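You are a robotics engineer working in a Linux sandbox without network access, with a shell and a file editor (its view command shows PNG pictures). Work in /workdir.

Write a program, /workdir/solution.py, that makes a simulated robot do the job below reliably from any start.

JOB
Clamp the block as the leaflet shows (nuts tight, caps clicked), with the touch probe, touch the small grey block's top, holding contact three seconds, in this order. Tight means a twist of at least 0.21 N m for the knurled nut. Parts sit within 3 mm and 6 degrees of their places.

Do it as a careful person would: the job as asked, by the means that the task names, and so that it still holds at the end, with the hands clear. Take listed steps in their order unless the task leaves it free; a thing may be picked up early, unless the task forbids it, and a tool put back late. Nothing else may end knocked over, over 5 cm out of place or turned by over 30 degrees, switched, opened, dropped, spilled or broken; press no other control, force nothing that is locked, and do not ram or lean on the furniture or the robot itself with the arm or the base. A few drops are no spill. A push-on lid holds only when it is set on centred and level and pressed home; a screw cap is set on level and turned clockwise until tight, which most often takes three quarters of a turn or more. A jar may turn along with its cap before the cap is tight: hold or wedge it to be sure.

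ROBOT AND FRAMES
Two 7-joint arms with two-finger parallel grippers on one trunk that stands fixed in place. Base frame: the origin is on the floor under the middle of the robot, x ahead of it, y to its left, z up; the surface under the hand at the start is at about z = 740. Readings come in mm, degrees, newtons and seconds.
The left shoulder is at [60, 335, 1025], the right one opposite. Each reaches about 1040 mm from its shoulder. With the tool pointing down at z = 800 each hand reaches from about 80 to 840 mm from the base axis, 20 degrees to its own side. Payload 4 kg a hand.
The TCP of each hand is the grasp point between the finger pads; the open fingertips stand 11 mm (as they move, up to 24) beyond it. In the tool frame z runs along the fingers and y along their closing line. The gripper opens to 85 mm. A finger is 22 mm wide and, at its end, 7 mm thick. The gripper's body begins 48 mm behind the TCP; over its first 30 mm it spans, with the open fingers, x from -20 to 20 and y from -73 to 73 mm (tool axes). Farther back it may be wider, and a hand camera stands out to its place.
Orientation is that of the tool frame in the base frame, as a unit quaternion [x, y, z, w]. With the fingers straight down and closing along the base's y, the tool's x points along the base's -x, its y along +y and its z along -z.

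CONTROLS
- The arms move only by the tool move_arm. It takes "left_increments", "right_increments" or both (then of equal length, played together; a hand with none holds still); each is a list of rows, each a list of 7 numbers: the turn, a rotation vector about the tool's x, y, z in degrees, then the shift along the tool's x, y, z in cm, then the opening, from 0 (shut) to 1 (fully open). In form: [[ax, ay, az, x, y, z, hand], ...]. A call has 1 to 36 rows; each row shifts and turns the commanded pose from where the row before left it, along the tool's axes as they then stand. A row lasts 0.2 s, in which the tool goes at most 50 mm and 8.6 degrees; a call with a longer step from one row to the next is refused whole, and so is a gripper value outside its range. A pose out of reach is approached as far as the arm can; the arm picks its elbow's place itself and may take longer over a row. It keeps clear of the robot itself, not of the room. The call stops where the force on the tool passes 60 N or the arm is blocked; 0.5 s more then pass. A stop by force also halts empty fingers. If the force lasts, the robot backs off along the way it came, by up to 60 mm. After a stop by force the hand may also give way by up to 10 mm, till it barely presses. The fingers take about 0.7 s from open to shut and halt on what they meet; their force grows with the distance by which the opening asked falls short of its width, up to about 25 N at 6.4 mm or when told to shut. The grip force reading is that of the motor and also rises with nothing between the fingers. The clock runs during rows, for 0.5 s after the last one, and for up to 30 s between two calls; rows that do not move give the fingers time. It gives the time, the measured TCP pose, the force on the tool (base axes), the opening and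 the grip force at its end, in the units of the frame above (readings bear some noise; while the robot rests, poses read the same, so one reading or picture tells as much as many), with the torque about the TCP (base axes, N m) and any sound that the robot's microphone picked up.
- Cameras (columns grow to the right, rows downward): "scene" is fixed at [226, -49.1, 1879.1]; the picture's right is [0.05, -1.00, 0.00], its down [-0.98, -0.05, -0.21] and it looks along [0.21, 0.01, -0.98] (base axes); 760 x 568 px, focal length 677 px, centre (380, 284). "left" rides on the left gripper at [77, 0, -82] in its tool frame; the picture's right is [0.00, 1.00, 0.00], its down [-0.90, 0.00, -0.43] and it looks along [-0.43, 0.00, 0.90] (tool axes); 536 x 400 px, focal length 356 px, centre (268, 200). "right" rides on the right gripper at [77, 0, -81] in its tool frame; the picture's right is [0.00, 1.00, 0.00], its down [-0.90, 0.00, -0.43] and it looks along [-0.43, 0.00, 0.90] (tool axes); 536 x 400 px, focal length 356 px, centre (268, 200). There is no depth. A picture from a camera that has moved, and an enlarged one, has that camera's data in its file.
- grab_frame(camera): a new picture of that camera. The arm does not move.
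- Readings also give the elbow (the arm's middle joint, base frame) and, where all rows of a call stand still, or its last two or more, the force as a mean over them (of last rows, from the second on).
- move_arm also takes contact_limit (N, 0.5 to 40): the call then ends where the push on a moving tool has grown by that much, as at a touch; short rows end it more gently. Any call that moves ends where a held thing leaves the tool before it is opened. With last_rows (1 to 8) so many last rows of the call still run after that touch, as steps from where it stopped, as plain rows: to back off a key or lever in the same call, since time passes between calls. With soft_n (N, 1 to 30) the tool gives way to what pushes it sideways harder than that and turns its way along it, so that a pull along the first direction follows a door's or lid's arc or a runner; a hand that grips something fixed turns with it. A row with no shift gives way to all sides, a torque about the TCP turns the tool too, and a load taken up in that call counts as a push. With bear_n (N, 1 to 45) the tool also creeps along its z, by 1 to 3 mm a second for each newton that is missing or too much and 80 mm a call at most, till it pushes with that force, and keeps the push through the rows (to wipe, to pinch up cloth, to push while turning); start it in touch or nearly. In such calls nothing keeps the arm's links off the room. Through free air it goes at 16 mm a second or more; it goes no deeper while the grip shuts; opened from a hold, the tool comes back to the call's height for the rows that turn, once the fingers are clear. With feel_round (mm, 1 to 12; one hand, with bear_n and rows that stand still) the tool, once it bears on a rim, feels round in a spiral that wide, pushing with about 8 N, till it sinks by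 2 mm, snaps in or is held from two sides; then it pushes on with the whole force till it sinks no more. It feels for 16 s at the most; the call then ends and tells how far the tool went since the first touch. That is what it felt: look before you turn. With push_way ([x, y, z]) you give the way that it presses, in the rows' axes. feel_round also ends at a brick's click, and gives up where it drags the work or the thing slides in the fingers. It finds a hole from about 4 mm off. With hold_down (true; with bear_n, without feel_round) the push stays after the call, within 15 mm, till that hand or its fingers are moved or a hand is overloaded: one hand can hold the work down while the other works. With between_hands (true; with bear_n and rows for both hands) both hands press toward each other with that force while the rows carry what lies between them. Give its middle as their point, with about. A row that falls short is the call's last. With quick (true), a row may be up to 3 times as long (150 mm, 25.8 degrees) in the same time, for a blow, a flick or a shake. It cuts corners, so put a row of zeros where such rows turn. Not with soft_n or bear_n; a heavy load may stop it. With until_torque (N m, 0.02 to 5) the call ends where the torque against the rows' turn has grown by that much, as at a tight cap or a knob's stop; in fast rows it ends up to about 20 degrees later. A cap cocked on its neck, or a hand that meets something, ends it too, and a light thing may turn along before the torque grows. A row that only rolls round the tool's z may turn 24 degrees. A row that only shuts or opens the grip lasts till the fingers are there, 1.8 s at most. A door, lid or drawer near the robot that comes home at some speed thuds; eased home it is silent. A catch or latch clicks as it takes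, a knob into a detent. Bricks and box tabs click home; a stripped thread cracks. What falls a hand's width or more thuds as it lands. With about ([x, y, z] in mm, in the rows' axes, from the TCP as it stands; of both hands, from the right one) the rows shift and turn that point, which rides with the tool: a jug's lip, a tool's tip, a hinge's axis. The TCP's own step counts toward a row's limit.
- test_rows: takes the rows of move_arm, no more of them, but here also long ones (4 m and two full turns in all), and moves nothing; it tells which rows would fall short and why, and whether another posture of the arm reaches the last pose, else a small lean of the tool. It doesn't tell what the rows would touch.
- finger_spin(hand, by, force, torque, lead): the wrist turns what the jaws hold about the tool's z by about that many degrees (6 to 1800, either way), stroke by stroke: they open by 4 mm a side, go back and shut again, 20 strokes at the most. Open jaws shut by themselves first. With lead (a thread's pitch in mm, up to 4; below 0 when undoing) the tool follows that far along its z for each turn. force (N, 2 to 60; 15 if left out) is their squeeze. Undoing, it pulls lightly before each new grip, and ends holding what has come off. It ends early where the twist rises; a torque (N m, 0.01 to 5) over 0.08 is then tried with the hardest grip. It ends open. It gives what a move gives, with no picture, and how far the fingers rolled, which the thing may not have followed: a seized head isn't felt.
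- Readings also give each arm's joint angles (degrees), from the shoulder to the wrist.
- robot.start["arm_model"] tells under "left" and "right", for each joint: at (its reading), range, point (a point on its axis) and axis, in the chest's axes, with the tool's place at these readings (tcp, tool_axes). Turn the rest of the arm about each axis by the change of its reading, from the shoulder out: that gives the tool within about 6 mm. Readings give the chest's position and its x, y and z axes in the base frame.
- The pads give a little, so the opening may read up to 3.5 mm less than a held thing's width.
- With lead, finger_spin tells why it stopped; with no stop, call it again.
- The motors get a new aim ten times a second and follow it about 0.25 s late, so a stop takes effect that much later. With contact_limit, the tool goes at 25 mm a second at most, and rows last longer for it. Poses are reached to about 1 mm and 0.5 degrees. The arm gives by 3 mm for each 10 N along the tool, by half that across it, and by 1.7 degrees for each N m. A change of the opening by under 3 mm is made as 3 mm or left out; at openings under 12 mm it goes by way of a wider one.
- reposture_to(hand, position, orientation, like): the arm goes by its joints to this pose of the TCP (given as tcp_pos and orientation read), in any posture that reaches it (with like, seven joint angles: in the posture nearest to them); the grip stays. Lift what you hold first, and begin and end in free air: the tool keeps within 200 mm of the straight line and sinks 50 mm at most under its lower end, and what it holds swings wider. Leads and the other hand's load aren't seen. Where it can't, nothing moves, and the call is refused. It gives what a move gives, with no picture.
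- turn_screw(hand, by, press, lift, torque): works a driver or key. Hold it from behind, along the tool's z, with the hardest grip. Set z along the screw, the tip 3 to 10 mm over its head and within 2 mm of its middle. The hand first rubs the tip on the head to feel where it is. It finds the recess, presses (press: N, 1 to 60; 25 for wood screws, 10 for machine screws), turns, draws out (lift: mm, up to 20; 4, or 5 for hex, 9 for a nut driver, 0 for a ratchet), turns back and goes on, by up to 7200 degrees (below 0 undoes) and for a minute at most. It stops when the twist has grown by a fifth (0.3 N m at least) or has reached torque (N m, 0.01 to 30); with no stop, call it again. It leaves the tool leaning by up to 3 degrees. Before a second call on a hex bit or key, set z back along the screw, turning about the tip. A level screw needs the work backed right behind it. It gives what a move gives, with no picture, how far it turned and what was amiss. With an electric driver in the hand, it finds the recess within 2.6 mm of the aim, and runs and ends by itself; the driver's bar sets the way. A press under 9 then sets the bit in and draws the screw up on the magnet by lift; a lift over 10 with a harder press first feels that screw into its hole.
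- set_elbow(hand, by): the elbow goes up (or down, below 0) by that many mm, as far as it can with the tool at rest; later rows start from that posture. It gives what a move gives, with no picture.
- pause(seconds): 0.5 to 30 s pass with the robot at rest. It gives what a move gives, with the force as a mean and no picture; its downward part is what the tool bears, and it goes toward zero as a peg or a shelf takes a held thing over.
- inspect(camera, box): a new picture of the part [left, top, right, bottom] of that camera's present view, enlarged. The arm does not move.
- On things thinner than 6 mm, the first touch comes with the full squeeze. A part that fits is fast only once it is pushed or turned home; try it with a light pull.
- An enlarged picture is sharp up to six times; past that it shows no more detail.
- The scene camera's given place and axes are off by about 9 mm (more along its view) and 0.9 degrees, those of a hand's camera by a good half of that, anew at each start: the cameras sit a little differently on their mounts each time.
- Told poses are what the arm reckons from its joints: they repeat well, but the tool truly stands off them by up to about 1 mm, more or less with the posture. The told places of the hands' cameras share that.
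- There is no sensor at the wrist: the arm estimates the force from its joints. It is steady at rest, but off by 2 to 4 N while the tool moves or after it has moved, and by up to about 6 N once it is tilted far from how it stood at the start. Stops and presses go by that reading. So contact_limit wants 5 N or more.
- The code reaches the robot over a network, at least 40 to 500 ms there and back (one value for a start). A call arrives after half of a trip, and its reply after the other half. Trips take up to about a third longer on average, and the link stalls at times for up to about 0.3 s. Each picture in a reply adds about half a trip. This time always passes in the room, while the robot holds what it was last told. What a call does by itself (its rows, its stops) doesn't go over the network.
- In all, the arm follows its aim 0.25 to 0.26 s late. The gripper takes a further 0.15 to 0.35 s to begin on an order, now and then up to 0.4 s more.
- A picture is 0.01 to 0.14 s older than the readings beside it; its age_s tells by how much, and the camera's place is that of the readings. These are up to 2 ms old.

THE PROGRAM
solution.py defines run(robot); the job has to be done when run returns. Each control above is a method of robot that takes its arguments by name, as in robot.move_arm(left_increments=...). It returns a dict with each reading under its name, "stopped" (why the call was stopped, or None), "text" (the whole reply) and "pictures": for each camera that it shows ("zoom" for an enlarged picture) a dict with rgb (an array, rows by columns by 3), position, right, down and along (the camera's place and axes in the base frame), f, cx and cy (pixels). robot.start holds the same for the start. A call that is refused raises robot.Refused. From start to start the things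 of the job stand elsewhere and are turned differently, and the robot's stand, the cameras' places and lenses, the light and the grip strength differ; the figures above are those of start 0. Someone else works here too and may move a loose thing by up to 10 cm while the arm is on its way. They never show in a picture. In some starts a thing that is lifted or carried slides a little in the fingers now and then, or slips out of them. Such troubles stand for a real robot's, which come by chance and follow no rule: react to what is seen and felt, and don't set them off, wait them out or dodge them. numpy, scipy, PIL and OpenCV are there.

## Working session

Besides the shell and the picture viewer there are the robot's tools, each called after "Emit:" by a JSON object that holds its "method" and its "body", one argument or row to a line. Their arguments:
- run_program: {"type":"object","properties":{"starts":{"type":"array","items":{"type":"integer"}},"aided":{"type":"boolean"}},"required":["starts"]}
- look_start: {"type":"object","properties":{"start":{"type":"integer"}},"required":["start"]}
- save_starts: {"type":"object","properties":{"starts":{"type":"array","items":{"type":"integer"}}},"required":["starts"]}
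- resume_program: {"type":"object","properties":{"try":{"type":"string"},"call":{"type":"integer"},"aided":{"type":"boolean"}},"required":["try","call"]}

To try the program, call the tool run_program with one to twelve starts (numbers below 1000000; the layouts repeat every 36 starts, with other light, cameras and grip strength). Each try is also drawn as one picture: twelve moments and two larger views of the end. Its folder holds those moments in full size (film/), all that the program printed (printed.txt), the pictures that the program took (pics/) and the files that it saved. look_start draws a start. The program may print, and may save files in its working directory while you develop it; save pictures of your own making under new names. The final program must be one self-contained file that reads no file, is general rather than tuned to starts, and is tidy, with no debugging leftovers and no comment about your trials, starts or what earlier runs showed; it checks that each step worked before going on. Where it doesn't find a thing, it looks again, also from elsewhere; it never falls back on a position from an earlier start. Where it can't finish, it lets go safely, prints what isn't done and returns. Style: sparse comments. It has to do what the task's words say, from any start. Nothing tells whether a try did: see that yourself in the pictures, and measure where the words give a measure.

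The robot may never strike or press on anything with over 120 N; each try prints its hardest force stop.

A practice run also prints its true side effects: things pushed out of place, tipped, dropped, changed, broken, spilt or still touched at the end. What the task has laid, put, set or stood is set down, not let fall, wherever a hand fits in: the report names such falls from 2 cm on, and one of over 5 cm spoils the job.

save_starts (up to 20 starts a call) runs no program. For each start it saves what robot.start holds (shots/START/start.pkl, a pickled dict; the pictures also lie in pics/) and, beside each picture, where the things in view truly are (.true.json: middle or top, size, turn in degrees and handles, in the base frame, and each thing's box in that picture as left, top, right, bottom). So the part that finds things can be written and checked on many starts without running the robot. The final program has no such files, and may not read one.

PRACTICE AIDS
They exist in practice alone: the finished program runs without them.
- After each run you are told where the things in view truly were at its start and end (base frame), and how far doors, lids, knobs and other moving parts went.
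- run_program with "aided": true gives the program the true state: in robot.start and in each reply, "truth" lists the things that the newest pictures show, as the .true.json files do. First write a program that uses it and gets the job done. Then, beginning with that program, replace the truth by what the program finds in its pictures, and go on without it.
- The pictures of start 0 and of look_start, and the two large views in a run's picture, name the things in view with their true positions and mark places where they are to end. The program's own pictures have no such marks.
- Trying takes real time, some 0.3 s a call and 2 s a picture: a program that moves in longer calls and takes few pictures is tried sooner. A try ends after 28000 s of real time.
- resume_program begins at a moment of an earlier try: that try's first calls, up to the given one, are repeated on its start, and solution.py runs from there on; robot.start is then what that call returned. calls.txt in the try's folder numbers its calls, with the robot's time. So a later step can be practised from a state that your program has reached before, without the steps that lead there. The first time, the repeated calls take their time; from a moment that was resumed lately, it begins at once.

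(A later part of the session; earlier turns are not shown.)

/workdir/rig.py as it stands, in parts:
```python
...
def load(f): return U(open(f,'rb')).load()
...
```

View /workdir/runs/030_start572/film.png

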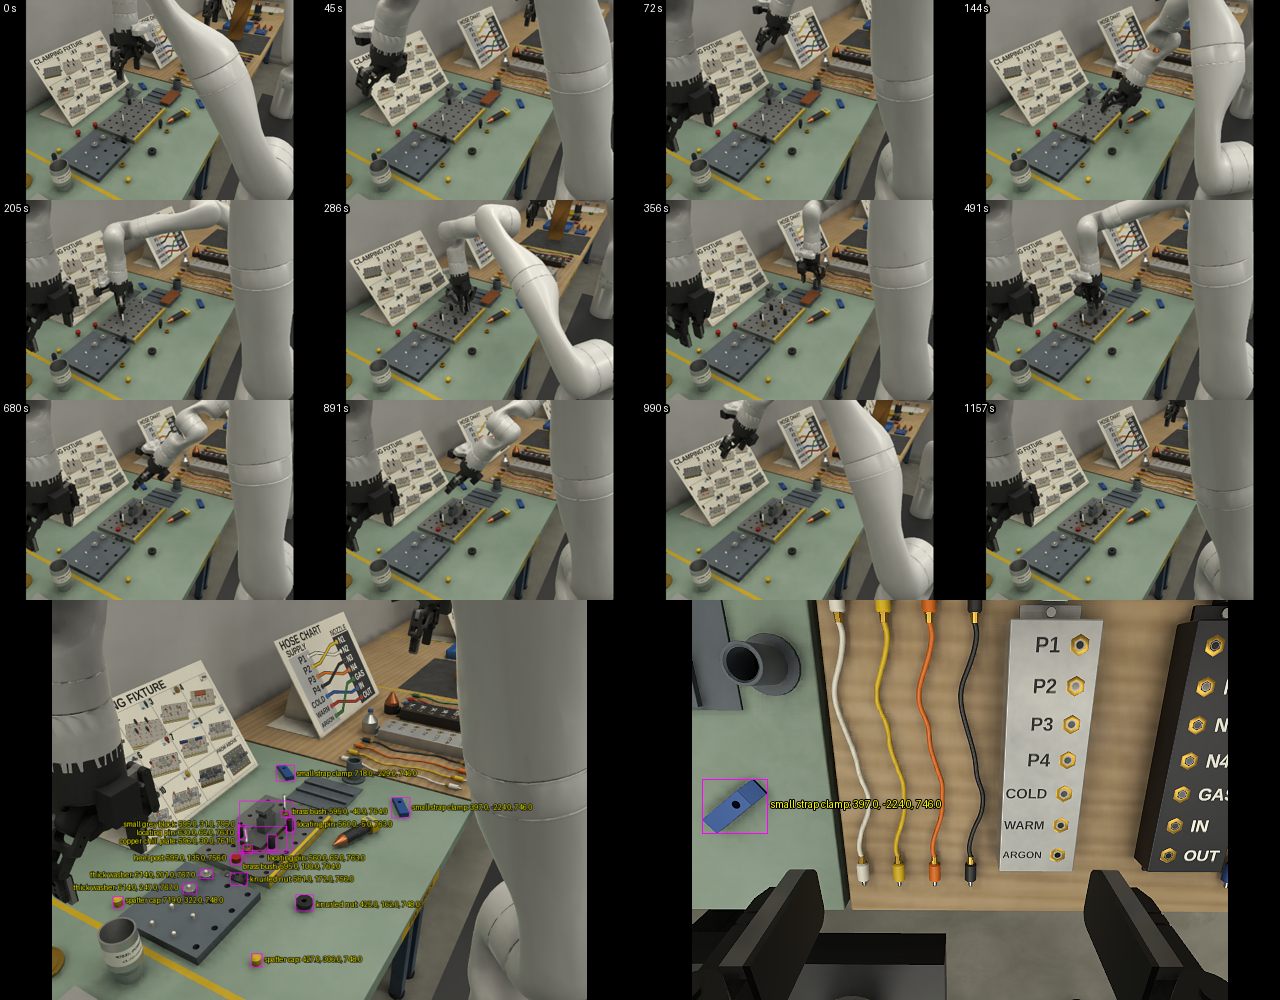

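```bash
cd /workdir && ls runs/030_start572/pics/*.png | sed 's/.*\///; s/.png//' | sort -n | tr '\n' ' ' | cut -c1-1900; echo; ls runs/030_start572/pics | grep true | head -3
```

```text
000_left 000_right 000_scene 006_left 009_left 011_left 013_left 016_left 018_left 021_left 023_left 025_left 028_left 030_left 032_left 036_right 038_right 041_right 044_right 046_right 049_right 051_right 053_right 056_right 058_right 060_right 063_zoom 065_zoom 067_zoom 070_zoom 073_zoom 077_zoom 079_zoom 081_zoom 084_zoom 086_zoom 089_zoom 091_zoom 093_zoom 096_zoom 098_zoom 101_zoom 103_zoom 107_zoom 109_zoom 118_zoom 119_right 129_zoom 131_zoom 140_zoom 141_right 151_zoom 155_zoom 164_zoom 165_left 174_zoom 177_zoom 185_zoom 186_left 196_zoom 198_zoom 207_zoom 208_left 218_zoom 220_zoom 228_zoom 229_left 239_zoom 243_zoom 252_right 254_right 257_right 259_right 261_right 263_right 265_right 267_right 269_right 271_right 274_right 277_left 279_left 281_left 283_left 285_left 288_left 290_left 292_left 294_left 296_left 298_left 300_zoom 302_zoom 306_zoom 308_zoom 316_zoom 317_right 327_zoom 329_zoom 337_zoom 338_right 348_zoom 352_zoom 362_left 364_left 366_left 368_left 370_left 372_left 374_left 376_left 378_left 380_left 382_left 386_right 388_right 390_right 392_right 394_right 396_right 398_right 400_right 402_right 404_right 406_right 410_zoom 418_zoom 419_left 428_zoom 430_left 432_left 435_left 437_left 439_left 441_left 443_left 445_left 447_left 449_left 451_left 454_right 456_right 458_right 461_right 463_right 465_right 467_right 469_right 471_right 473_right 475_right 477_right 479_right 481_right 483_right 485_right 488_right 490_right 492_right 494_right 496_right 498_right 501_left 503_left 505_left 507_left 509_left 511_left 513_left 516_left 518_left 520_left 522_left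 524_left 526_left 528_left 530_left 532_left 534_left 536_left 538_left 540_left 542_left 544_left 548_right 550_right 552_right 554_right 556_right 558_right 560_right 562_right 564_right 566_right 568_right 570_right 572_right 574_right 576_right 579_right 581_right 583_right 585
```

```bash
cd /workdir && cat > pics.py <<'EOF'
import sys,glob
from PIL import Image,ImageDraw
r=sys.argv[1]; ids=sys.argv[2:]; W=3;H=(len(ids)+W-1)//W
sheet=Image.new('RGB',(536*W,400*H))
for i,k in enumerate(ids):
    p=glob.glob(f'runs/{r}/pics/{int(k):03d}_*.png')[0]
    im=Image.open(p).convert('RGB').resize((536,400)); ImageDraw.Draw(im).text((4,4),p.split('/')[-1],fill=(255,255,0)); sheet.paste(im,(536*(i%W),400*(i//W)))
sheet.save('v/b.png')
EOF
python3 pics.py 030_start572 352 362 366 368 370 372 374 376 378 388 390 392
```

```text
(no output)
```

View /workdir/v/b.png

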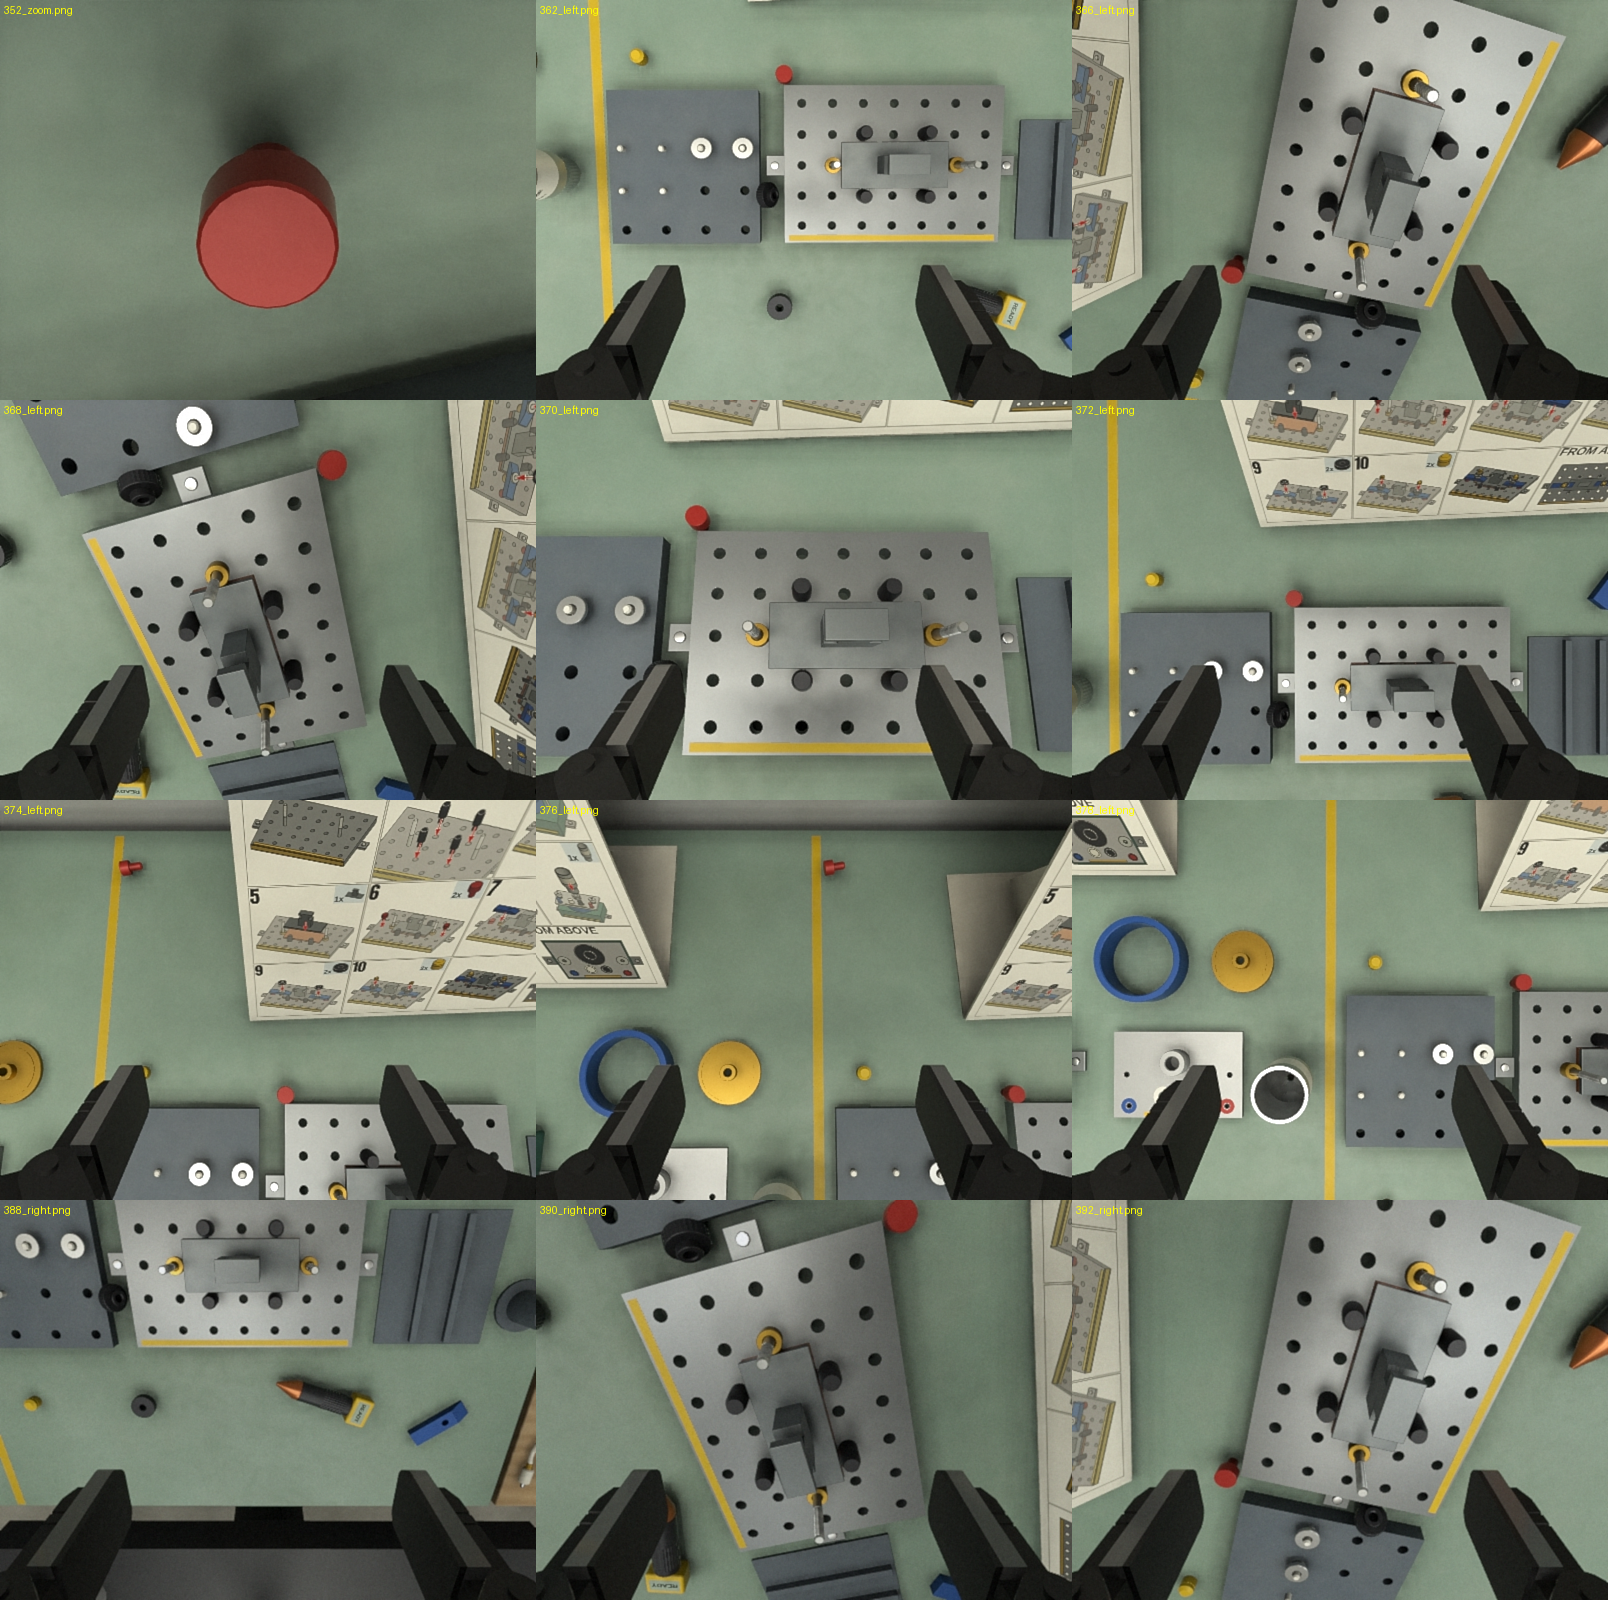

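```bash
cd /workdir && python3 -c "
import json,numpy as np
for f,u,v in (('374_left',131,67),('376_left',834-536,67)):
    j=json.load(open('runs/030_start572/pics/%s.json'%f))
    d=np.array(j['along'])*j['f']+np.array(j['right'])*(u-j['cx'])+np.array(j['down'])*(v-j['cy']); o=np.array(j['position'])
    print(o+d*(748-o[2])/d[2], o+(np.array(j['along'])*j['f']+np.array(j['down'])*(30-j['cy']))*(740-o[2])/(np.array(j['along'])*j['f']+np.array(j['down'])*(30-j['cy']))[2])
"; cat src/i_bench.py; sed -n 330,345p runs/030_start572/calls.txt
```

```text
[977.2016916  352.04594003 748.        ] [1035.02590179  178.49071953  740.        ]
[976.30722308 356.9308824  748.        ] [1033.85229988  394.64248922  740.        ]


# ---------------------------------------------------------------- what is on the bench

STOCK = {COPPER: 1, PROBE: 1, BLOCK: 1, STRAP: 2, WASHER: 2, POST: 2, BUSH: 2, CAP: 2, NUT: 2, PIN: 4}
FAMILIES = [("copper", (COPPER,)), ("gold", (PROBE,)), ("grey", (BLOCK,)), ("blue", (STRAP,)), ("steel", (WASHER,)),
            ("red", (POST,)), ("gold", (BUSH, CAP)), ("black", (PIN, NUT))]
FAMILY = {shape: family for _, family in FAMILIES for shape in family}
COLOUR = {family: colour for colour, family in FAMILIES}
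SURE = {BLOCK: 1.0, PROBE: 0.4, COPPER: 0.45, STRAP: 0.5, PIN: 0.5, CAP: 0.6}
BOARD_LEAN = 30.0
BOARD_HEIGHT = 270.0


def vote(views, images, grid, z):
    """The mean of the images over the views that see each cell at height z."""
    total = sum(view.level(image * view.free, grid, z) for view, image in zip(views, images))
    return total / (sum(view.level(view.free, grid, z) for view in views) + 0.3)


def peaks(image, radius, count, least):
    rows, columns = np.nonzero((image >= cv2.dilate(image, disc(radius).astype(np.uint8))) & (image > least))
    order = np.argsort(-image[rows, columns])[:count]
    return list(zip(rows[order], columns[order]))


class Bench:
    """The fixture plate, the furniture, the parts that are built in and the loose ones, as the pictures show them.

    Once it is thorough, it reckons with parts that have fallen any way up.
    """

    def __init__(self, plate, views):
        self.plate = plate
        centre = plate[:2, 3]
        halves = [view.halved() for view in views]
        self.front = find_front(halves, plate)
        self.area = Grid((self.front, centre[1] - 400), centre + (330, 440), 3.0)
        self.furniture = [Thing(PLATE, plate)] + [Thing(STUD, plate @ pose((0, 2 * PITCH * way, 0))) for way in (1, -1)]
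        self.boards = find_boards(halves, plate)
        self.clutter = Relief([], Grid(self.area.low - (0, 150), centre + (360, 590), 4.0))
        self.parts, self.built, self.leads, self.thorough = [], [], [], False
        self.find_furniture([view.without(self.boards) for view in views])
        self.sort_out(views)

    def sort_out(self, views):
        """Looks through views of the whole bench for the parts that are missing."""
        for view in views:
            self.mark_furniture(view)
        strike(views, self.boards + self.parts + [thing for thing in self.furniture if thing.shape is CAN])
        self.leads = []
        self.recognise(views, {shape: self.lacks(shape) for shape in STOCK})

    @property
    def hub(self):
        """The place on the bench that both hands reach best."""
        return np.array([self.plate[0, 3] - 170, self.plate[1, 3] / 2, BENCH_Z])

    def lacks(self, shape):
        return STOCK[shape] - sum(thing.shape is shape for thing in self.parts + self.built)

    def around(self, point, distance, but=()):
        """The things that come within about that distance of point, seen from above."""
        return [thing for thing in self.furniture + self.built + self.parts + self.boards if thing not in but
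                and np.linalg.norm((thing.middle - point)[:2]) < distance + thing.shape.radius]

    def relief(self, point, reach, step, but=()):
        grid = Grid(point[:2] - reach, point[:2] + reach, step)
        relief = Relief(self.around(point, 1.2 * reach, but), grid)
        relief.heights = np.maximum(relief.heights, self.clutter.at(grid.points(0)))
        return relief

    def ground(self, point, but=()):
        """What a thing near point can rest on."""
        things = [thing for thing in self.around(point, 100, but) if thing.shape not in (STUD, PEG)]
        ground = Relief([thing for thing in things if thing in self.furniture],
                        Grid(point[:2] - 120, point[:2] + 120, 1.0))
        ground.drill(self.holes())
        for thing in things:
            for piece in thing.shape.solids if thing not in self.furniture else []:
                ground.add(piece, thing.pose)
        return ground.widened(-2)

    def free_spots(self, part):
        """Two places on the bare bench with room for a part and a hand, near the middle."""
        relief = self.relief(self.hub, 400, 5.0, [part])
        points = relief.grid.points(BENCH_Z)
        bare = ((relief.heights < BENCH_Z + 1) & (points[..., 0] > max(self.front + 25, 270))
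                & (np.abs(points[..., 1] - self.plate[1, 3]) < 350))
        room = 5 * ndimage.distance_transform_edt(np.pad(bare, 1))[1:-1, 1:-1] - part.shape.radius
        worth = np.where(room > 6, 100 + np.minimum(room, 60) - 0.15 * np.linalg.norm(points - self.hub, axis=2), 0)
        return [relief.grid.place(cell) for cell in peaks(worth.astype(np.float32), 10, 2, 0)]

    def find_clutter(self, views):
        """Whatever else stands about, as high as no picture shows the bare bench through it."""
        views = [view.halved() for view in views]
        strike(views, self.furniture + self.parts + self.built, 2)
        grid = self.clutter.grid
        standing = grid.points(0)[..., 0] > self.front + 15
        self.clutter.heights[:] = BENCH_Z
        for z in BENCH_Z + np.arange(3, 105, 9):
            seen = sum(view.level(view.free, grid, z) for view in views)
            bare = sum(view.level(view.likeness("floor") * view.free, grid, z) for view in views)
            standing = ndimage.binary_opening(standing & (seen > 0.9) & (bare < 0.6), disc(3))
            self.clutter.heights[standing] = z + 9

    def find_furniture(self, views):
        """The racks, the probe's holder and the can, each by its size among the grey things beside the plate.

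        The copper plate, which hides much of its rack, counts as grey.
        """
        self.recognise(views, {COPPER: 1})
        covers, self.parts = self.parts, []
        small = [view.halved() for view in views]
        for shape, size, level in ((RACK, (176, 172), 8), (RAILS, (144, 128), 8),
                                   (HOLDER, (50, 50), 8), (CAN, (52, 52), 96)):
            images = [view.likeness("grey") * ~view.outline(self.furniture, 1) for view in small]
            grey = vote(small, images, self.area, BENCH_Z + level)
            for part in covers:
                cv2.fillConvexPoly(grey, cv2.convexHull(self.area.cell(part.corners)[:, ::-1].astype(np.int32)), 0.7)
            cells = np.round(np.array(size[::-1]) / self.area.step).astype(int)
            turns = [self.plate[:3, :3] @ turn(Z, 90 * k) for k in range(4 // shape.turns if shape.turns else 1)]
            fits = []
            for cell in peaks(1.6 * cv2.blur(grey, cells) - cv2.blur(grey, cells + 12), 8, 6, 0.1):
                point = np.r_[self.area.place(cell), BENCH_Z + shape.middle[2]]
                chosen = best_views(views, point, 0.6 * shape.radius, 4)
                if chosen and all(fit.match < 0.45 for fit in fits):
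                    thing = scan(shape, chosen, point, turns, (24, 24, 0), 3.0)[0]
                    thing = refine(thing, chosen, reaches=(4, 3, 2), slack=(20, 20, 0, 0, 0, 10))
                    fits.append(judge(thing, [Witness(view, shape, thing.middle, 2) for view in chosen]))
            for thing in sorted((fit for fit in fits if fit.match > 0.15), key=lambda fit: fit.match)[-1:]:
                self.furniture.append(thing)
                if shape is RACK:
                    self.furniture += [Thing(PEG, thing.pose @ pose(np.add(at, 18 * Z))) for at in RACK_PEGS]
                    self.furniture += [Thing(BOSS, thing.pose @ pose(np.add(at, 18 * Z))) for at in RACK_PEGS[:2]]

    def holes(self):
        racks = [thing.pose for thing in self.furniture if thing.shape is RACK]
        return ([self.plate @ pose(at) for at in HOLES]
                + [rack @ pose(np.add(at, 18 * Z)) for rack in racks for at in RACK_HOLES])

    def mark_furniture(self, view):
        dark = [Thing(HOLE, where) for where in self.holes()]
        dark += [thing for thing in self.furniture if thing.shape is HOLDER]
        light = np.log(cv2.blur(view.light, (3, 3)) + 4) - float(view.mat.mean())
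        grey = self.furniture + [thing for thing in self.built if thing.shape is BLOCK]
        view.plain = np.maximum(view.outline(grey, 1) * ramp(light, -0.55, -0.35), view.outline(dark, 1))

    def blobs(self, shape, colour, views, grid):
        """Places where a colour shows in a patch of about the shape's size, with their strength; lines count less."""
        images = [np.maximum(view.evidence(colour), 0) * view.behind(self.front + 3) for view in views]
        if colour == "steel":
            images = [image * ~view.outline(self.furniture[:1] + self.built, 1) for view, image in zip(views, images)]
        size = {COPPER: 14, BLOCK: 14, STRAP: 6, PROBE: 7}.get(shape, 4) / grid.step
        heights, worth = BENCH_Z + np.array([7, 14, 21, 28, 35] + [42, 49] * (shape is PROBE or bool(self.built))), []
        for z in heights:
            votes = vote(views, images, grid, z)
            if shape not in (COPPER, BLOCK, STRAP):
                lines = [cv2.morphologyEx(votes, cv2.MORPH_OPEN, np.ones(box, np.uint8)) for box in ((1, 23), (23, 1))]
                votes -= 0.6 * np.maximum(*lines)
            worth.append(cv2.GaussianBlur(votes, (0, 0), size) - 0.6 * cv2.GaussianBlur(votes, (0, 0), 3 * size))
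        best, level = np.max(worth, 0), np.argmax(worth, 0)
        return [(np.r_[grid.place(cell), heights[level[cell]]], best[cell])
                for cell in peaks(best, max(2 * size, 3), 6 if shape.turns else 50, 0.04)]

    def scan_over(self, shape, views, point, ways, spread, step):
        """A scan of the places near point where the shape is neither sunk in something nor in mid-air."""
        low, high = self.ground(point), self.relief(point, 120, 3.0).widened(shape.radius / 2)
        return scan(shape, views, point, ways, spread, step,
                    lambda at: (at[:, 2] > low.at(at) - 1) & (at[:, 2] < high.at(at) + 0.8 * shape.radius + 3))

    def tiles(self, size):
        """Points on the plate and the racks, no more than size apart."""
        for top in [thing for thing in self.furniture if thing.shape in (PLATE, RACK, RAILS)]:
            half = top.shape.pieces[0].corners.max(0)
            steps = [np.linspace(-end, end, 2 * int(2 * end / size) + 3)[1::2] for end in half[:2] + 20]
            yield from (apply(top.pose, (x, y, half[2] + 16)) for x, y in itertools.product(*steps))

    def outlines(self, shape, views):
        """Places on and beside the furniture where a shape's outline shows, for where its colour does not stand out."""
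        ways = attitudes(shape) if self.thorough else [np.eye(3)]
        found = []
        for point in self.tiles(110 if shape.turns else 62):
            chosen = best_views(views, point, 30, 3 if shape.turns else 4)
            if chosen and not shape.turns:
                found += self.scan_over(shape, chosen, point, ways, (30, 30, 48 if self.built else 24), 2.0)[:1]
            elif chosen and all(fit.match < 0.3 for fit in found):
                found.append(self.fit_tumbled(shape, chosen, point))
        for guess in unlike(likeliest(found), 6, np.inf, shape.radius):
            chosen = best_views(views, guess.middle, 0.6 * shape.radius, 4)
            if chosen:
                fit = self.fit_among([guess], chosen, 1)
                yield fit.middle, 0.05 + 2 * max(fit.match - 0.2, 0)

    def fit_among(self, guesses, views, tries, but=()):
        point, large = guesses[0].middle, guesses[0].shape.turns > 0
        others = self.around(point, 80 if large else 60, but)
        return polish(guesses, views, tries, self.ground(point, but), others, 6.0 if large else 4.0)

    def fit_tumbled(self, shape, views, point):
        """The best fit of a large part near point, whatever way it lies."""
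        places = [point + (x, y, 10) for x in (-24, 24) for y in (-24, 24)]
        rough = [guess for place in places
                 for guess in self.scan_over(shape, views, place, tumbles(shape), (25, 25, 35), 5.0)[:60]]
        finer = [scan(shape, views, guess.middle, wobbles(guess.pose[:3, :3], 9), (9, 9, 9), 3.0)[0]
                 for guess in unlike(likeliest(rough), 16, 25, 25)]
        return likeliest(self.fit_among([guess], views, 1) for guess in likeliest(finer)[:5])[0]

    def fit_blob(self, shapes, views, point):
        """The best fit to a blob; of a small part, only as it stands upright."""
        chosen = best_views(views, point, 30 if shapes[0].turns else 12, 3 if shapes[0].turns else 4)
        if not chosen:
            return None
        if shapes[0].turns:
            rough = sketch(shapes[0], chosen, point)
            return self.fit_near(rough, best_views(views, rough.middle, 30, 5) or chosen)
        guesses = [scan(shape, chosen, point, [np.eye(3)], (6, 6, 8), 2.0)[0] for shape in shapes]
        fits = [self.fit_among([guess], chosen, 1) for guess in guesses if guess.score > 1.5 * guess.shape.radius]
        return max(fits, key=lambda thing: thing.score, default=None)

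    def fit_near(self, guess, views):
        """The best fit of a large part that lies about as guessed, or end for end."""
        shape, axis = guess.shape, 2 if guess.shape is PROBE else 0
        ways = [rot for rot in attitudes(shape) if abs(rot[:2, axis] @ unit(guess.pose[:2, axis])) > 0.92
                and (shape is not PROBE or rot[:, 2] @ guess.pose[:3, 2] > 0)]
        guesses = scan(shape, views, guess.middle, ways or [guess.pose[:3, :3]], (9, 9, 9), 3.0)
        return self.fit_among(guesses, views, 2, [guess])

    def fit_large(self, shape, views, point, known):
        fit = self.fit_near(known or sketch(shape, views, point), views)
        fits = [fit, self.fit_among([known], views, 1, [known])] if known else [fit]
        if max(fit.match for fit in fits) < 0.3 + 0.2 * self.thorough or self.thorough and shape is STRAP:
            fits.append(self.fit_tumbled(shape, views, point))
        return likeliest(fits)[0]

    def fit_any_way(self, family, views, point):
        """The best fit of any of some round shapes near point, whatever way it lies."""
        small, fits = [view.around(point, 45, 1.0) for view in views], []
        blobs = self.blobs(family[0], COLOUR[family], small, Grid(point[:2] - 30, point[:2] + 33, 3.0))
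        seeds = [seed for seed, _ in blobs if np.linalg.norm(seed - point) > 5
                 and all(part.distance(seed) > 3 for part in self.parts + self.built)]
        for seed in [point] + seeds[:2]:
            if all(fit.match < 0.55 for fit in fits):
                for shape in family:
                    guesses = scan(shape, views, seed, attitudes(shape), (shape.radius / 2, shape.radius / 2, 6), 2.0)
                    fits.append(self.fit_among(guesses, views, 4))
        return likeliest(fits)[0]

    def candidates(self, colour, family, views, small):
        yield from self.blobs(family[0], colour, small, self.area)
        for shape in family:
            if self.lacks(shape) and (shape in (WASHER, NUT) or self.thorough and colour not in HUES):
                yield from self.outlines(shape, views)

    def recognise(self, views, wanted):
        """Adds what is surely there of the wanted parts and strikes it from the views; keeps other blobs as leads."""
        halves = [view.halved() for view in views]
        for colour, family in FAMILIES:
            count, known, leads = sum(wanted.get(shape, 0) for shape in family), len(self.parts), []
            if count <= 0:
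                continue
            alike = [thing for thing in self.built if COLOUR[FAMILY[thing.shape]] == colour]
            own, small = ([view.without(alike) for view in group] for group in (views, halves))
            for point, strength in self.candidates(colour, family, own, small):
                if all(thing.distance(point) > 4 for thing in self.parts[known:]):
                    thing = self.fit_blob(family, own, point)
                    sure = thing and thing.match > SURE.get(thing.shape, 0.66) and self.lacks(thing.shape) > 0
                    if sure and not any(overlap(thing, other) for other in self.parts + self.built):
                        self.parts.append(thing)
                    else:
                        leads.append((strength + (max(thing.match - 0.2, 0) if thing else 0), family, point))
                if len(self.parts) == known + count:
                    leads = []
                    break
            strike(views + halves, self.parts[known:])
            self.leads += [lead for lead in leads if all(thing.distance(lead[2]) > 4 for thing in self.parts[known:])]
        self.leads.sort(key=lambda lead: -lead[0])


def sketch(shape, views, point):
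    """A first guess at a large part from a point in its coloured patch."""
    if shape is PROBE:
        fits = [scan(shape, views, point - 49 * ways[0][:, 2], ways, (4, 4, 8), 4.0)[0]
                for ways in np.reshape(attitudes(shape), (-1, 6, 3, 3))[:, ::2]]
        return likeliest(fits)[0]
    level = [rot for rot in attitudes(shape) if rot[2, 2] > 0.999]
    if shape is BLOCK:
        return scan(shape, views, np.r_[point[:2], BENCH_Z + 38], level, (40, 40, 8), 4.0)[0]
    return scan(shape, views, point, level, (28, 28, 4), 4.0)[0]


def find_front(views, plate):
    """The x at which the bench begins."""
    grid = Grid(plate[:2, 3] - (480, 250), plate[:2, 3] + (-150, 250), 3.0)
    bare = vote(views, [view.likeness("floor") for view in views], grid, BENCH_Z).mean(1)
    return grid.place((np.argmax(ndimage.minimum_filter1d(bare, 9) > 0.45) - 4, 0))[0]


def find_boards(views, plate):
    """The boards that lean back behind the plate, from where their paper begins."""
    grid = Grid(plate[:2, 3] + (100, -700), plate[:2, 3] + (420, 750), 3.0)
    paper = vote(views, [view.likeness("paper") for view in views], grid, BENCH_Z) > 0.35
    paper = cv2.morphologyEx(paper.astype(np.uint8), cv2.MORPH_CLOSE, disc(2).astype(np.uint8))
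    labels, count = ndimage.label(paper)
    boards = []
    for label in range(1, count + 1):
        mask = labels == label
        columns = np.nonzero(mask.any(0))[0]
        if mask.sum() * grid.step ** 2 < 4000 or len(columns) < 20:
            continue
        front = grid.place(np.c_[mask.argmax(0)[columns], columns])
        pairs = [(a, b) for a, b in itertools.combinations(front[::4], 2) if abs(b[0] - a[0]) < 0.3 * (b[1] - a[1])]
        edge = max((front[np.abs((front - a) @ unit((b - a)[::-1] * [1, -1])) < 4] for a, b in pairs),
                   key=len, default=front)
        line, ends = np.polyfit(edge[:, 1], edge[:, 0], 1), edge[[0, -1], 1]
        where = pose((np.polyval(line, ends.mean()), ends.mean(), BENCH_Z), turn(Z, -np.degrees(np.arctan(line[0]))))
        depth, half = BOARD_HEIGHT * np.tan(np.radians(BOARD_LEAN)), (ends[1] - ends[0]) / 2 + 8
        side = [(-2, 0), (depth, BOARD_HEIGHT), (depth + 60, BOARD_HEIGHT), (depth + 60, 0)]
        boards.append(Thing(Shape("board", [prism("paper", side, (-half, half))]), where))
    return boards


def overlap(one, other):
    """Whether two things take up the same room."""
    for a, b in ((one, other), (other, one)):
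        points = apply(inverse(b.pose) @ a.pose, 0.8 * a.shape.faces[:, :3] + 0.2 * a.shape.middle)
        if np.mean(b.shape.distance(points) < -1) > 0.08:
            return True
    return False
330 532.6 s move_arm
331 532.7 s grab_frame
332 535.4 s move_arm
333 535.5 s grab_frame
334 537.1 s move_arm
335 537.2 s grab_frame
336 539.4 s move_arm
337 539.5 s grab_frame
338 540.8 s move_arm
339 540.8 s grab_frame
340 542.1 s move_arm
341 542.2 s grab_frame
342 543.9 s move_arm
343 544.0 s grab_frame
344 545.6 s move_arm
345 549.0 s move_arm
```

```bash
cd /workdir && grep -n "TRAVEL_Z =" src/*.py; python3 - <<'EOF'
L=[l.split() for l in open('runs/030_start572/calls.txt')]
print(' '.join('%s:%s:%s'%(l[0],l[1],l[3][:4]) for l in L[285:306]))
EOF
cat src/j_plan.py
```

```text
src/j_plan.py:11:TRAVEL_Z = BENCH_Z + 80
286:467.9:move 287:469.2:move 288:470.4:move 289:471.2:move 290:471.3:insp 291:473.9:move 292:474.0:insp 293:475.0:move 294:477.6:move 295:478.9:move 296:480.2:move 297:481.6:move 298:484.1:move 299:485.1:move 300:485.2:insp 301:485.5:grab 302:487.0:move 303:489.0:move 304:490.6:move 305:492.2:move 306:493.4:move


# ---------------------------------------------------------------- grips and plans

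BANDS = {PIN: (15, 35, 16), POST: (15.5, 26.2, 19), BUSH: (0.5, 10.9, 17.6), WASHER: (0.4, 3.6, 22.6),
         NUT: (6, 15.4, 30.4), CAP: (0, 13, 16), PROBE: (48, 72, 25.4)}
LYING = {BLOCK: [turn(X, 105.8), turn(Y, 125.5)], STRAP: [turn(Y, -90), turn(X, 90), turn(X, 180)],
         COPPER: [], WASHER: []}
MARGINS = ((1, 5.0), (2.5, 2.0), (6, 0.0))
HOP_COST = 10.0
TRAVEL_Z = BENCH_Z + 80

Grip = namedtuple("Grip", "tool width cost firm", defaults=[0.0, True])
Hold = namedtuple("Hold", "cost tool opening rise")
Hop = namedtuple("Hop", "cost arm grip start pick end place")
NO_HOP = Hop(np.inf, *[None] * 6)


def grip_at(point, depth, width, tilt=0, yaw=0, cost=0.0, roll=0, aside=0):
    """A way to hold a shape: the pads close on point, which lies depth behind their tips and aside of their middle."""
    rot = turn(Z, yaw) @ turn(X, roll) @ turn(Y, tilt) @ downward(0)
    return Grip(pose(point + rot @ (aside, 0, depth - fingertip(width)), rot), width, cost + abs(aside) / 12)


def round_grips(shape):
    """Grips across the round part of a shape; they cost less the more of it lies well inside the pads."""
    low, high, width = BANDS[shape]
    axis = np.linspace(low, high, 20)[:, None] * Z
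    for tilt, depth, aside in itertools.product(range(-165, 181, 15), np.arange(-4, 11) * 1.2, range(-9, 10, 3)):
        grip = grip_at(axis.mean(0), depth, width, tilt, aside=aside)
        x, _, z = apply(inverse(grip.tool), axis).T
        inside = np.minimum(PAD_WIDTH / 2 - np.abs(x), fingertip(width) - z)
        contact = np.mean(inside > 0) * (high - low)
        head = apply(inverse(grip.tool), shape.pieces[-1].corners)
        if shape is PROBE and (depth < 8 or np.abs(head[:, 0]).min() < 23):
            continue
        if contact > min(5, 0.75 * (high - low)) and inside.max() > 2.5:
            lacking, shallow = max(min(high - low, 14) - contact, 0), max(6 - inside.max(), 0)
            yield grip._replace(cost=grip.cost + 0.4 * lacking + 1.3 * shallow)


def flat_grips(shape, width, points, depths, tilts, yaws, roll=0):
    """Grips on two opposite faces, where the pads bear well enough and the hand is clear of the shape."""
    surface = np.concatenate([piece.face_samples(1.2)[:, :3] for piece in shape.solids])
    hand = np.r_[fingers(width + 5).edges[:, :3], BODY_POINTS[BODY_POINTS[:, 2] > -125]]
    for point, depth, tilt, yaw in itertools.product(points, depths, tilts, yaws):
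        grip = grip_at(point, depth, width, tilt, yaw, roll=roll)
        x, y, z = apply(inverse(grip.tool), surface).T
        under = (np.abs(x) < PAD_WIDTH / 2) & (z < fingertip(width))
        area = 1.2 ** 2 * min(np.sum(under & (np.abs(y - side * width / 2) < 0.15)) for side in (-1, 1))
        if area > 25 and shape.distance(apply(grip.tool, hand)).min() > 1.5:
            lever = np.linalg.norm(point - shape.middle)
            yield grip._replace(cost=4 + width / 8 + 2.5 * shape.radius / area + lever / 8)


@lru_cache(maxsize=None)
def grips(shape):
    if shape in BANDS:
        return list(round_grips(shape))
    if shape is COPPER:
        return [grip_at((x, 0, 6), 5, 52, cost=abs(x) / 8) for x in range(-30, 31, 10)]
    steep = [tilt for tilt in range(-165, 181, 15) if abs(tilt) > 30]
    if shape is STRAP:
        points, depths = [np.array([x, 0, 5.9]) for x in (-28, -12, 0)], (-3.5, 0, 3.5)
        return [*(grip_at((x, 0, 11.8), 9.8 - abs(tilt) / 7, 22, tilt, yaw, abs(x + 4) / 8 + abs(tilt) / 10)
                  for x in (-28, -16, -4, 8) for tilt in range(-30, 31, 15) for yaw in (0, 180)),
                *flat_grips(shape, 22, points, depths, steep, (0, 180)),
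                *flat_grips(shape, 12, points, depths, range(0, 360, 15), (0, 180), 90),
                *flat_grips(shape, 78, [np.array([-7, 0, 2])], (2,), (0, 90, 180, 270), (90, 270))]
    return [grip for yaw, width in ((0, 20), (90, 40))
            for grip in (*(grip_at(58 * Z, 27, width, tilt, yaw, yaw / 30) for tilt in range(-30, 31, 15)),
                         *flat_grips(shape, width, (24 * Z, 32 * Z, 40 * Z), (6, 12), steep, (yaw,)))]


def pinches(part):
    """Ways to take a part between the pads as it happens to lie; they cost less where the pads meet it squarely."""
    surface = np.concatenate([piece.face_samples(part.shape.radius / 12) for piece in part.shape.solids])
    ways = itertools.product(range(0, 360, 10), range(-40, 41, 20), range(-9, 7, 3), (0, -6, 6))
    for yaw, tilt, depth, aside in ways:
        across = turn(Z, yaw) @ Y
        extent = (part.corners - part.middle) @ across
        width = min(round(np.ptp(extent)), 70)
        grip = grip_at(part.middle + across * (extent.min() + extent.max()) / 2, depth, width, tilt, yaw, aside=aside)
        tool = inverse(part.pose) @ grip.tool
        x, y, z = apply(inverse(tool), surface[:, :3]).T
        under = (np.abs(x) < PAD_WIDTH / 2 - 1.5) & (z < fingertip(width) - 2)
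        if width < 70 and under.sum() > 8:
            y, facing = y[under], surface[under, 3:] @ tool[:3, 1]
            square = min(facing[y > y.max() - 1].max(), -facing[y < y.min() + 1].min())
            if square > 0.75:
                yield Grip(tool, width, grip.cost + width / 6 + (6 - depth) / 2 + 40 * (1 - square), False)


def presses(part):
    """Ways to set the shut fingertips on a part's top."""
    top = Relief([part], Grid(part.middle[:2] - 90, part.middle[:2] + 90, 1.0))
    offsets = np.r_[[0 * Z], 3 * circle(8), 6 * circle(8)]
    for yaw, tilt, off in itertools.product(range(0, 360, 15), (0, -20, 20), offsets):
        tool = grip_at(part.middle + off, 0, 0, tilt, yaw).tool
        tool = shifted(tool, -top.above(apply(tool, finger_points(0))) * Z)
        yield Grip(inverse(part.pose) @ tool, 0, np.linalg.norm(off) / 3 + abs(tilt) / 10, False)


@lru_cache(maxsize=None)
def symmetries(shape):
    """The motions that leave a shape as it was, as far as a grip can tell."""
    count = 24 if shape in BANDS else shape.turns
    rolls = [pose(rot=turn(Z, 360 * k / count)) for k in range(count)]
    flip = pose(shape.height * Z, turn(Y, 180))
    return np.array(rolls + [flip @ roll for roll in rolls if shape in (BUSH, WASHER)])


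@lru_cache(maxsize=None)
def finger_points(width):
    """Points on the fingers as they close on that width from a little wider."""
    closed, opened = (fingers(gap).edges[:, :3] for gap in (width, width + 5))
    points = np.r_[closed[closed[:, 2] > fingertip(width) - 8], opened + (fingertip(width) - fingertip(width + 5)) * Z]
    near = points[:, 2] > fingertip(width) - 14
    return np.r_[points[near], points[~near][::2]]


BODY_POINTS = np.r_[HAND_BODY.edges[:, :3], HAND_BODY.faces[:, :3]]
BODY_POINTS = np.r_[BODY_POINTS[BODY_POINTS[:, 2] > -125], BODY_POINTS[BODY_POINTS[:, 2] <= -125][::4]]


def placed(tools, points):
    """The points at each of several poses."""
    return points @ tools[:, :3, :3].transpose(0, 2, 1) + tools[:, None, :3, 3]


def squared(thing):
    """The pose of a round thing rolled so that its y is level."""
    if thing.shape not in BANDS:
        return thing.pose
    axis = thing.pose[:3, 2]
    y = unit(np.cross(Z, axis)) if abs(axis[2]) < 0.9999 else unit(np.cross(axis, X))
    return pose(thing.pose[:3, 3], np.c_[np.cross(y, axis), y, axis])


class Stance:
    """A part at rest, with the cost of each way to hold it there.

    It may be let go up to drop mm higher where the fingers lack room; with plumb only a straight, centred grip will do.
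    ways gives grips and poses of the part in place of its shape's own grips and symmetries.
    """

    def __init__(self, thing, bench, arms, but=(), drop=1.0, plumb=False, ways=None):
        self.thing, self.drop = thing, drop
        self.grips, self.poses = ways or (grips(thing.shape), squared(thing) @ symmetries(thing.shape))
        tools = self.poses @ np.array([grip.tool for grip in self.grips])[:, None]
        tilt = np.degrees(np.arccos(np.clip(-tools[..., 2, 2], -1, 1)))
        slant = np.degrees(np.arcsin(np.clip(np.abs(tools[..., 2, 1]), 0, 1)))
        off = np.linalg.norm((tools[..., :3, 3] - thing.middle)[..., :2], axis=-1)
        usable = (tilt < 3) & (off < 1) if plumb else (tilt < 67) & (slant < 32)
        tools, raised = tools[usable], tools[usable]
        raised[:, 2, 3] = np.maximum(raised[:, 2, 3] + 60, TRAVEL_Z + 45)
        self.costs = {arm: np.full(usable.shape, np.inf) for arm in arms}
        for arm in arms if usable.any() else []:
            strain = np.maximum(arm.chain.strain(tools), arm.chain.strain(raised))
            again = sum(3.0 * (np.abs(tools[:, :3, 1] @ line) > 0.9) + 2.0 * (arm is other)
                        for other, line in thing.failed)
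            self.costs[arm][usable] = strain + (tilt[usable] / 25) ** 2 + slant[usable] / 6 + again
        self.bench, self.but, self.rooms = bench, but, {}

    @cached_property
    def reliefs(self):
        fine, coarse = (self.bench.relief(self.thing.middle, reach, step, self.but)
                        for reach, step in ((130, 1.0), (400, 4.0)))
        return [fine.widened(margin) for margin, _ in MARGINS], coarse.widened(8)

    def room(self, index):
        """For each roll of a grip: the cost of tight room, the room beside the fingers and the height to let go at."""
        if index not in self.rooms:
            fine, coarse = self.reliefs
            rolls = np.nonzero(np.isfinite(np.min([cost[index] for cost in self.costs.values()], 0)))[0]
            tools = self.poses[rolls] @ self.grips[index].tool
            pads = placed(tools, finger_points(self.grips[index].width))
            body = 7 - coarse.above(placed(tools, BODY_POINTS))
            table = np.full((len(self.poses), 3), np.inf)
            for relief, (margin, cost) in zip(fine, MARGINS):
                spare = relief.above(pads)
                rise = np.maximum(np.maximum(0.8 - spare, body), 0)
                cost = np.where(rise <= self.drop, cost + 0.7 * rise + ramp(spare, 2.0, 0.8), np.inf)
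                better = cost < table[rolls, 0]
                table[rolls[better]] = np.c_[cost, np.full(len(cost), margin), rise][better]
            self.rooms[index] = table
        return self.rooms[index]

    def hold(self, arm, index):
        room = self.room(index)
        roll = np.argmin(self.costs[arm][index] + room[:, 0])
        return Hold(self.costs[arm][index, roll] + room[roll, 0], self.poses[roll] @ self.grips[index].tool,
                    self.grips[index].width + 4 + 1.2 * room[roll, 1], room[roll, 2])


def best_hop(start, end, limit=np.inf):
    """The easiest way for one hand to take a part from one stance to another."""
    bounds = [(bound + start.grips[index].cost + HOP_COST, arm, index) for arm in start.costs
              for index, bound in enumerate(start.costs[arm].min(1) + end.costs[arm].min(1)) if bound < np.inf]
    best = NO_HOP
    for bound, arm, index in sorted(bounds, key=lambda entry: entry[0]):
        if bound >= min(best.cost, limit):
            break
        pick = start.hold(arm, index)
        if pick.cost < np.inf:
            place, grip = end.hold(arm, index), start.grips[index]
            cost = pick.cost + place.cost + grip.cost + HOP_COST
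            if cost < best.cost:
                best = Hop(cost, arm, grip, start.thing, pick, end.thing, place)
    return best


def resting(shape, spot, rot):
    where = pose(rot=rot)
    thing = Thing(shape, where)
    return Thing(shape, shifted(where, np.r_[spot - thing.middle[:2], BENCH_Z - thing.corners[:, 2].min()]))


def rests(bench, arms, part):
    """Other stances for a part, on free places of the bench."""
    shape = part.shape
    upright = range(0, 360 // shape.turns, 45) if shape.turns else [0]
    ways = [turn(Z, yaw) for yaw in upright if shape is not PROBE]
    if shape in BANDS or part.tilt > 40:
        ways += [turn(Z, yaw) @ rot for rot in LYING.get(shape, [turn(Y, 90)]) for yaw in range(0, 360, 45)]
    things = [resting(shape, spot, rot) for spot in bench.free_spots(part) for rot in ways]
    drop = 6.0 if shape in (POST, BUSH, WASHER, NUT, CAP) else 1.0
    return [Stance(thing, bench, arms, [part], drop) for thing in things
            if np.linalg.norm(thing.middle - part.middle) > 20 or turned(shape, thing.pose, part.pose) > 25]


def rests_as_held(bench, arms, part, ways):
    """Stances for a part on free places of the bench, tilted as it is, for the given grips."""
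    stances = []
    for spot in bench.free_spots(part):
        things = [resting(part.shape, spot, turn(Z, yaw) @ part.pose[:3, :3]) for yaw in range(0, 360, 30)]
        poses = np.array([thing.pose for thing in things])
        stances.append(Stance(things[0], bench, arms, [part], 15.0, ways=(ways, poses)))
    return stances


def slides(bench, part, gain):
    """Places to slide a part to, where it gains that much in room and nearness to the middle; the best first."""
    relief = bench.relief(part.middle, 180, 1.0, [part])
    room = ndimage.distance_transform_edt(relief.heights < part.corners[:, 2].min() + 2.5)

    def worth(thing):
        nearest = room[tuple(relief.grid.cell(thing.corners).astype(int).T)].min()
        return min(nearest, 25) - 0.1 * np.linalg.norm(thing.middle - bench.hub) - 0.3 * max(relief.under(thing), 0)
    floor, ends = min(relief.under(part), 0) - 1.5, []
    for way in circle(24):
        line = (part.moved(way * far) for far in range(4, 45, 4))
        track = list(itertools.takewhile(lambda thing: relief.under(thing) > floor, line))
        ends += track[2:][-1:]
    return sorted((end for end in ends if worth(end) > worth(part) + gain), key=worth, reverse=True)


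def goal(hop):
    """The pose in which a hop leaves its part."""
    return hop.place.tool @ inverse(hop.pick.tool) @ hop.start.pose


def cheapest(hops):
    return min(hops, key=lambda hop: hop.cost, default=NO_HOP)


def plan(bench, arms, part, end, limit):
    """The first hop of a part's easiest way to a stance, with the cost of the whole way, if that is under limit."""
    start = Stance(part, bench, arms, [part])
    best = best_hop(start, end, limit)
    limit = min(limit, best.cost)
    vias = rests(bench, arms, part) if limit > 2 * HOP_COST + 2 else []
    firsts = [best_hop(start, via, limit - HOP_COST) for via in vias]
    lasts = [best_hop(via, end, limit - HOP_COST) for via in vias]
    routes = [(first.cost + last.cost + HOP_COST * (one is not other), one, first, other, last)
              for one, first in zip(vias, firsts) for other, last in zip(vias, lasts)]
    for _, one, first, other, last in sorted(routes, key=lambda route: route[0]):
        cost = first.cost + last.cost
        if one is not other:
            cost += best_hop(one, other, limit - cost).cost if cost + HOP_COST < limit else np.inf
        if cost < limit:
            best, limit = first._replace(cost=cost), cost
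    return best
```

```bash
cd /workdir && grep -l "not found" runs/*/log.txt runs/*/printed.txt 2>/dev/null; echo; grep -c "slipped out" runs/01[0-9]*/log.txt runs/02*/log.txt 2>/dev/null | awk -F: '{s+=$2;n++} END{print s" slips in "n" logs"}'; cat sm | head -20; ls shots | wc -l; cat src/c_zrelief.py
```

```text
runs/015_start0/log.txt
runs/016_start9/log.txt
runs/017_start42/log.txt
runs/030_start572/printed.txt

48 slips in 84 logs
#!/bin/bash
for d in runs/$1_*; do echo "== $d held $(grep -c '[0-9] held ' $d/log.txt) snap $(grep -c 'heard: snap' $d/log.txt) tight $(grep -c 'torque asked' $d/log.txt) thud $(grep -c 'thud' $d/log.txt)"; grep -E 'MISHAP|Not done|Error|While|off track' $d/log.txt | cut -c1-170; done
36


class Relief:
    """The height of the highest thing over each cell of a grid."""

    def __init__(self, things, grid):
        self.grid, self.heights = grid, np.full(grid.shape, BENCH_Z, np.float32)
        for thing in things:
            for piece in thing.shape.solids:
                self.add(piece, thing.pose)

    def add(self, piece, where):
        corners = apply(where, piece.corners)
        cells = self.grid.cell(corners)
        low = np.maximum(np.floor(cells.min(0)).astype(int), 0)
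        high = np.minimum(np.ceil(cells.max(0)).astype(int) + 1, self.grid.shape)
        if np.any(high <= low):
            return
        inside = np.zeros(high - low, np.uint8)
        cv2.fillConvexPoly(inside, cv2.convexHull(np.round((cells - low)[:, ::-1] * 16).astype(np.int32)), 1, shift=4)
        x, y = (self.grid.low[k] + np.arange(low[k], high[k]) * self.grid.step for k in (0, 1))
        top = np.full(inside.shape, corners[:, 2].max())
        for a, b, c, d in piece.planes @ inverse(where):
            if c > 0.15:
                top = np.minimum(top, (-d - a * x[:, None] - b * y) / c)
        patch = self.heights[low[0]:high[0], low[1]:high[1]]
        np.maximum(patch, top, out=patch, where=inside > 0)

    def drill(self, holes):
        for hole in holes:
            column, row = np.round(self.grid.cell(hole[:3, 3])[::-1] * 16).astype(int)
            cv2.circle(self.heights, (column, row), int(16 * HOLE_RADIUS / self.grid.step), BENCH_Z, -1, shift=4)
        return self

    def widened(self, by):
        """The relief with everything on it wider by so many mm; below 0, narrower."""
        other = Relief([], self.grid)
        kernel = disc(abs(by) / self.grid.step + 0.3).astype(np.uint8)
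        other.heights = (cv2.dilate if by > 0 else cv2.erode)(self.heights, kernel)
        return other

    def at(self, points):
        rows, columns = (np.clip(((points[..., k] - self.grid.low[k]) / self.grid.step + 0.5).astype(int),
                                 0, self.grid.shape[k] - 1) for k in (0, 1))
        return self.heights[rows, columns]

    def above(self, points):
        """How far the lowest of the points is above the relief."""
        return (points[..., 2] - self.at(points)).min(-1)

    def under(self, thing):
        """How far a thing would have to sink to rest on the relief."""
        return self.above(apply(thing.pose, thing.shape.edges[:, :3]))
```

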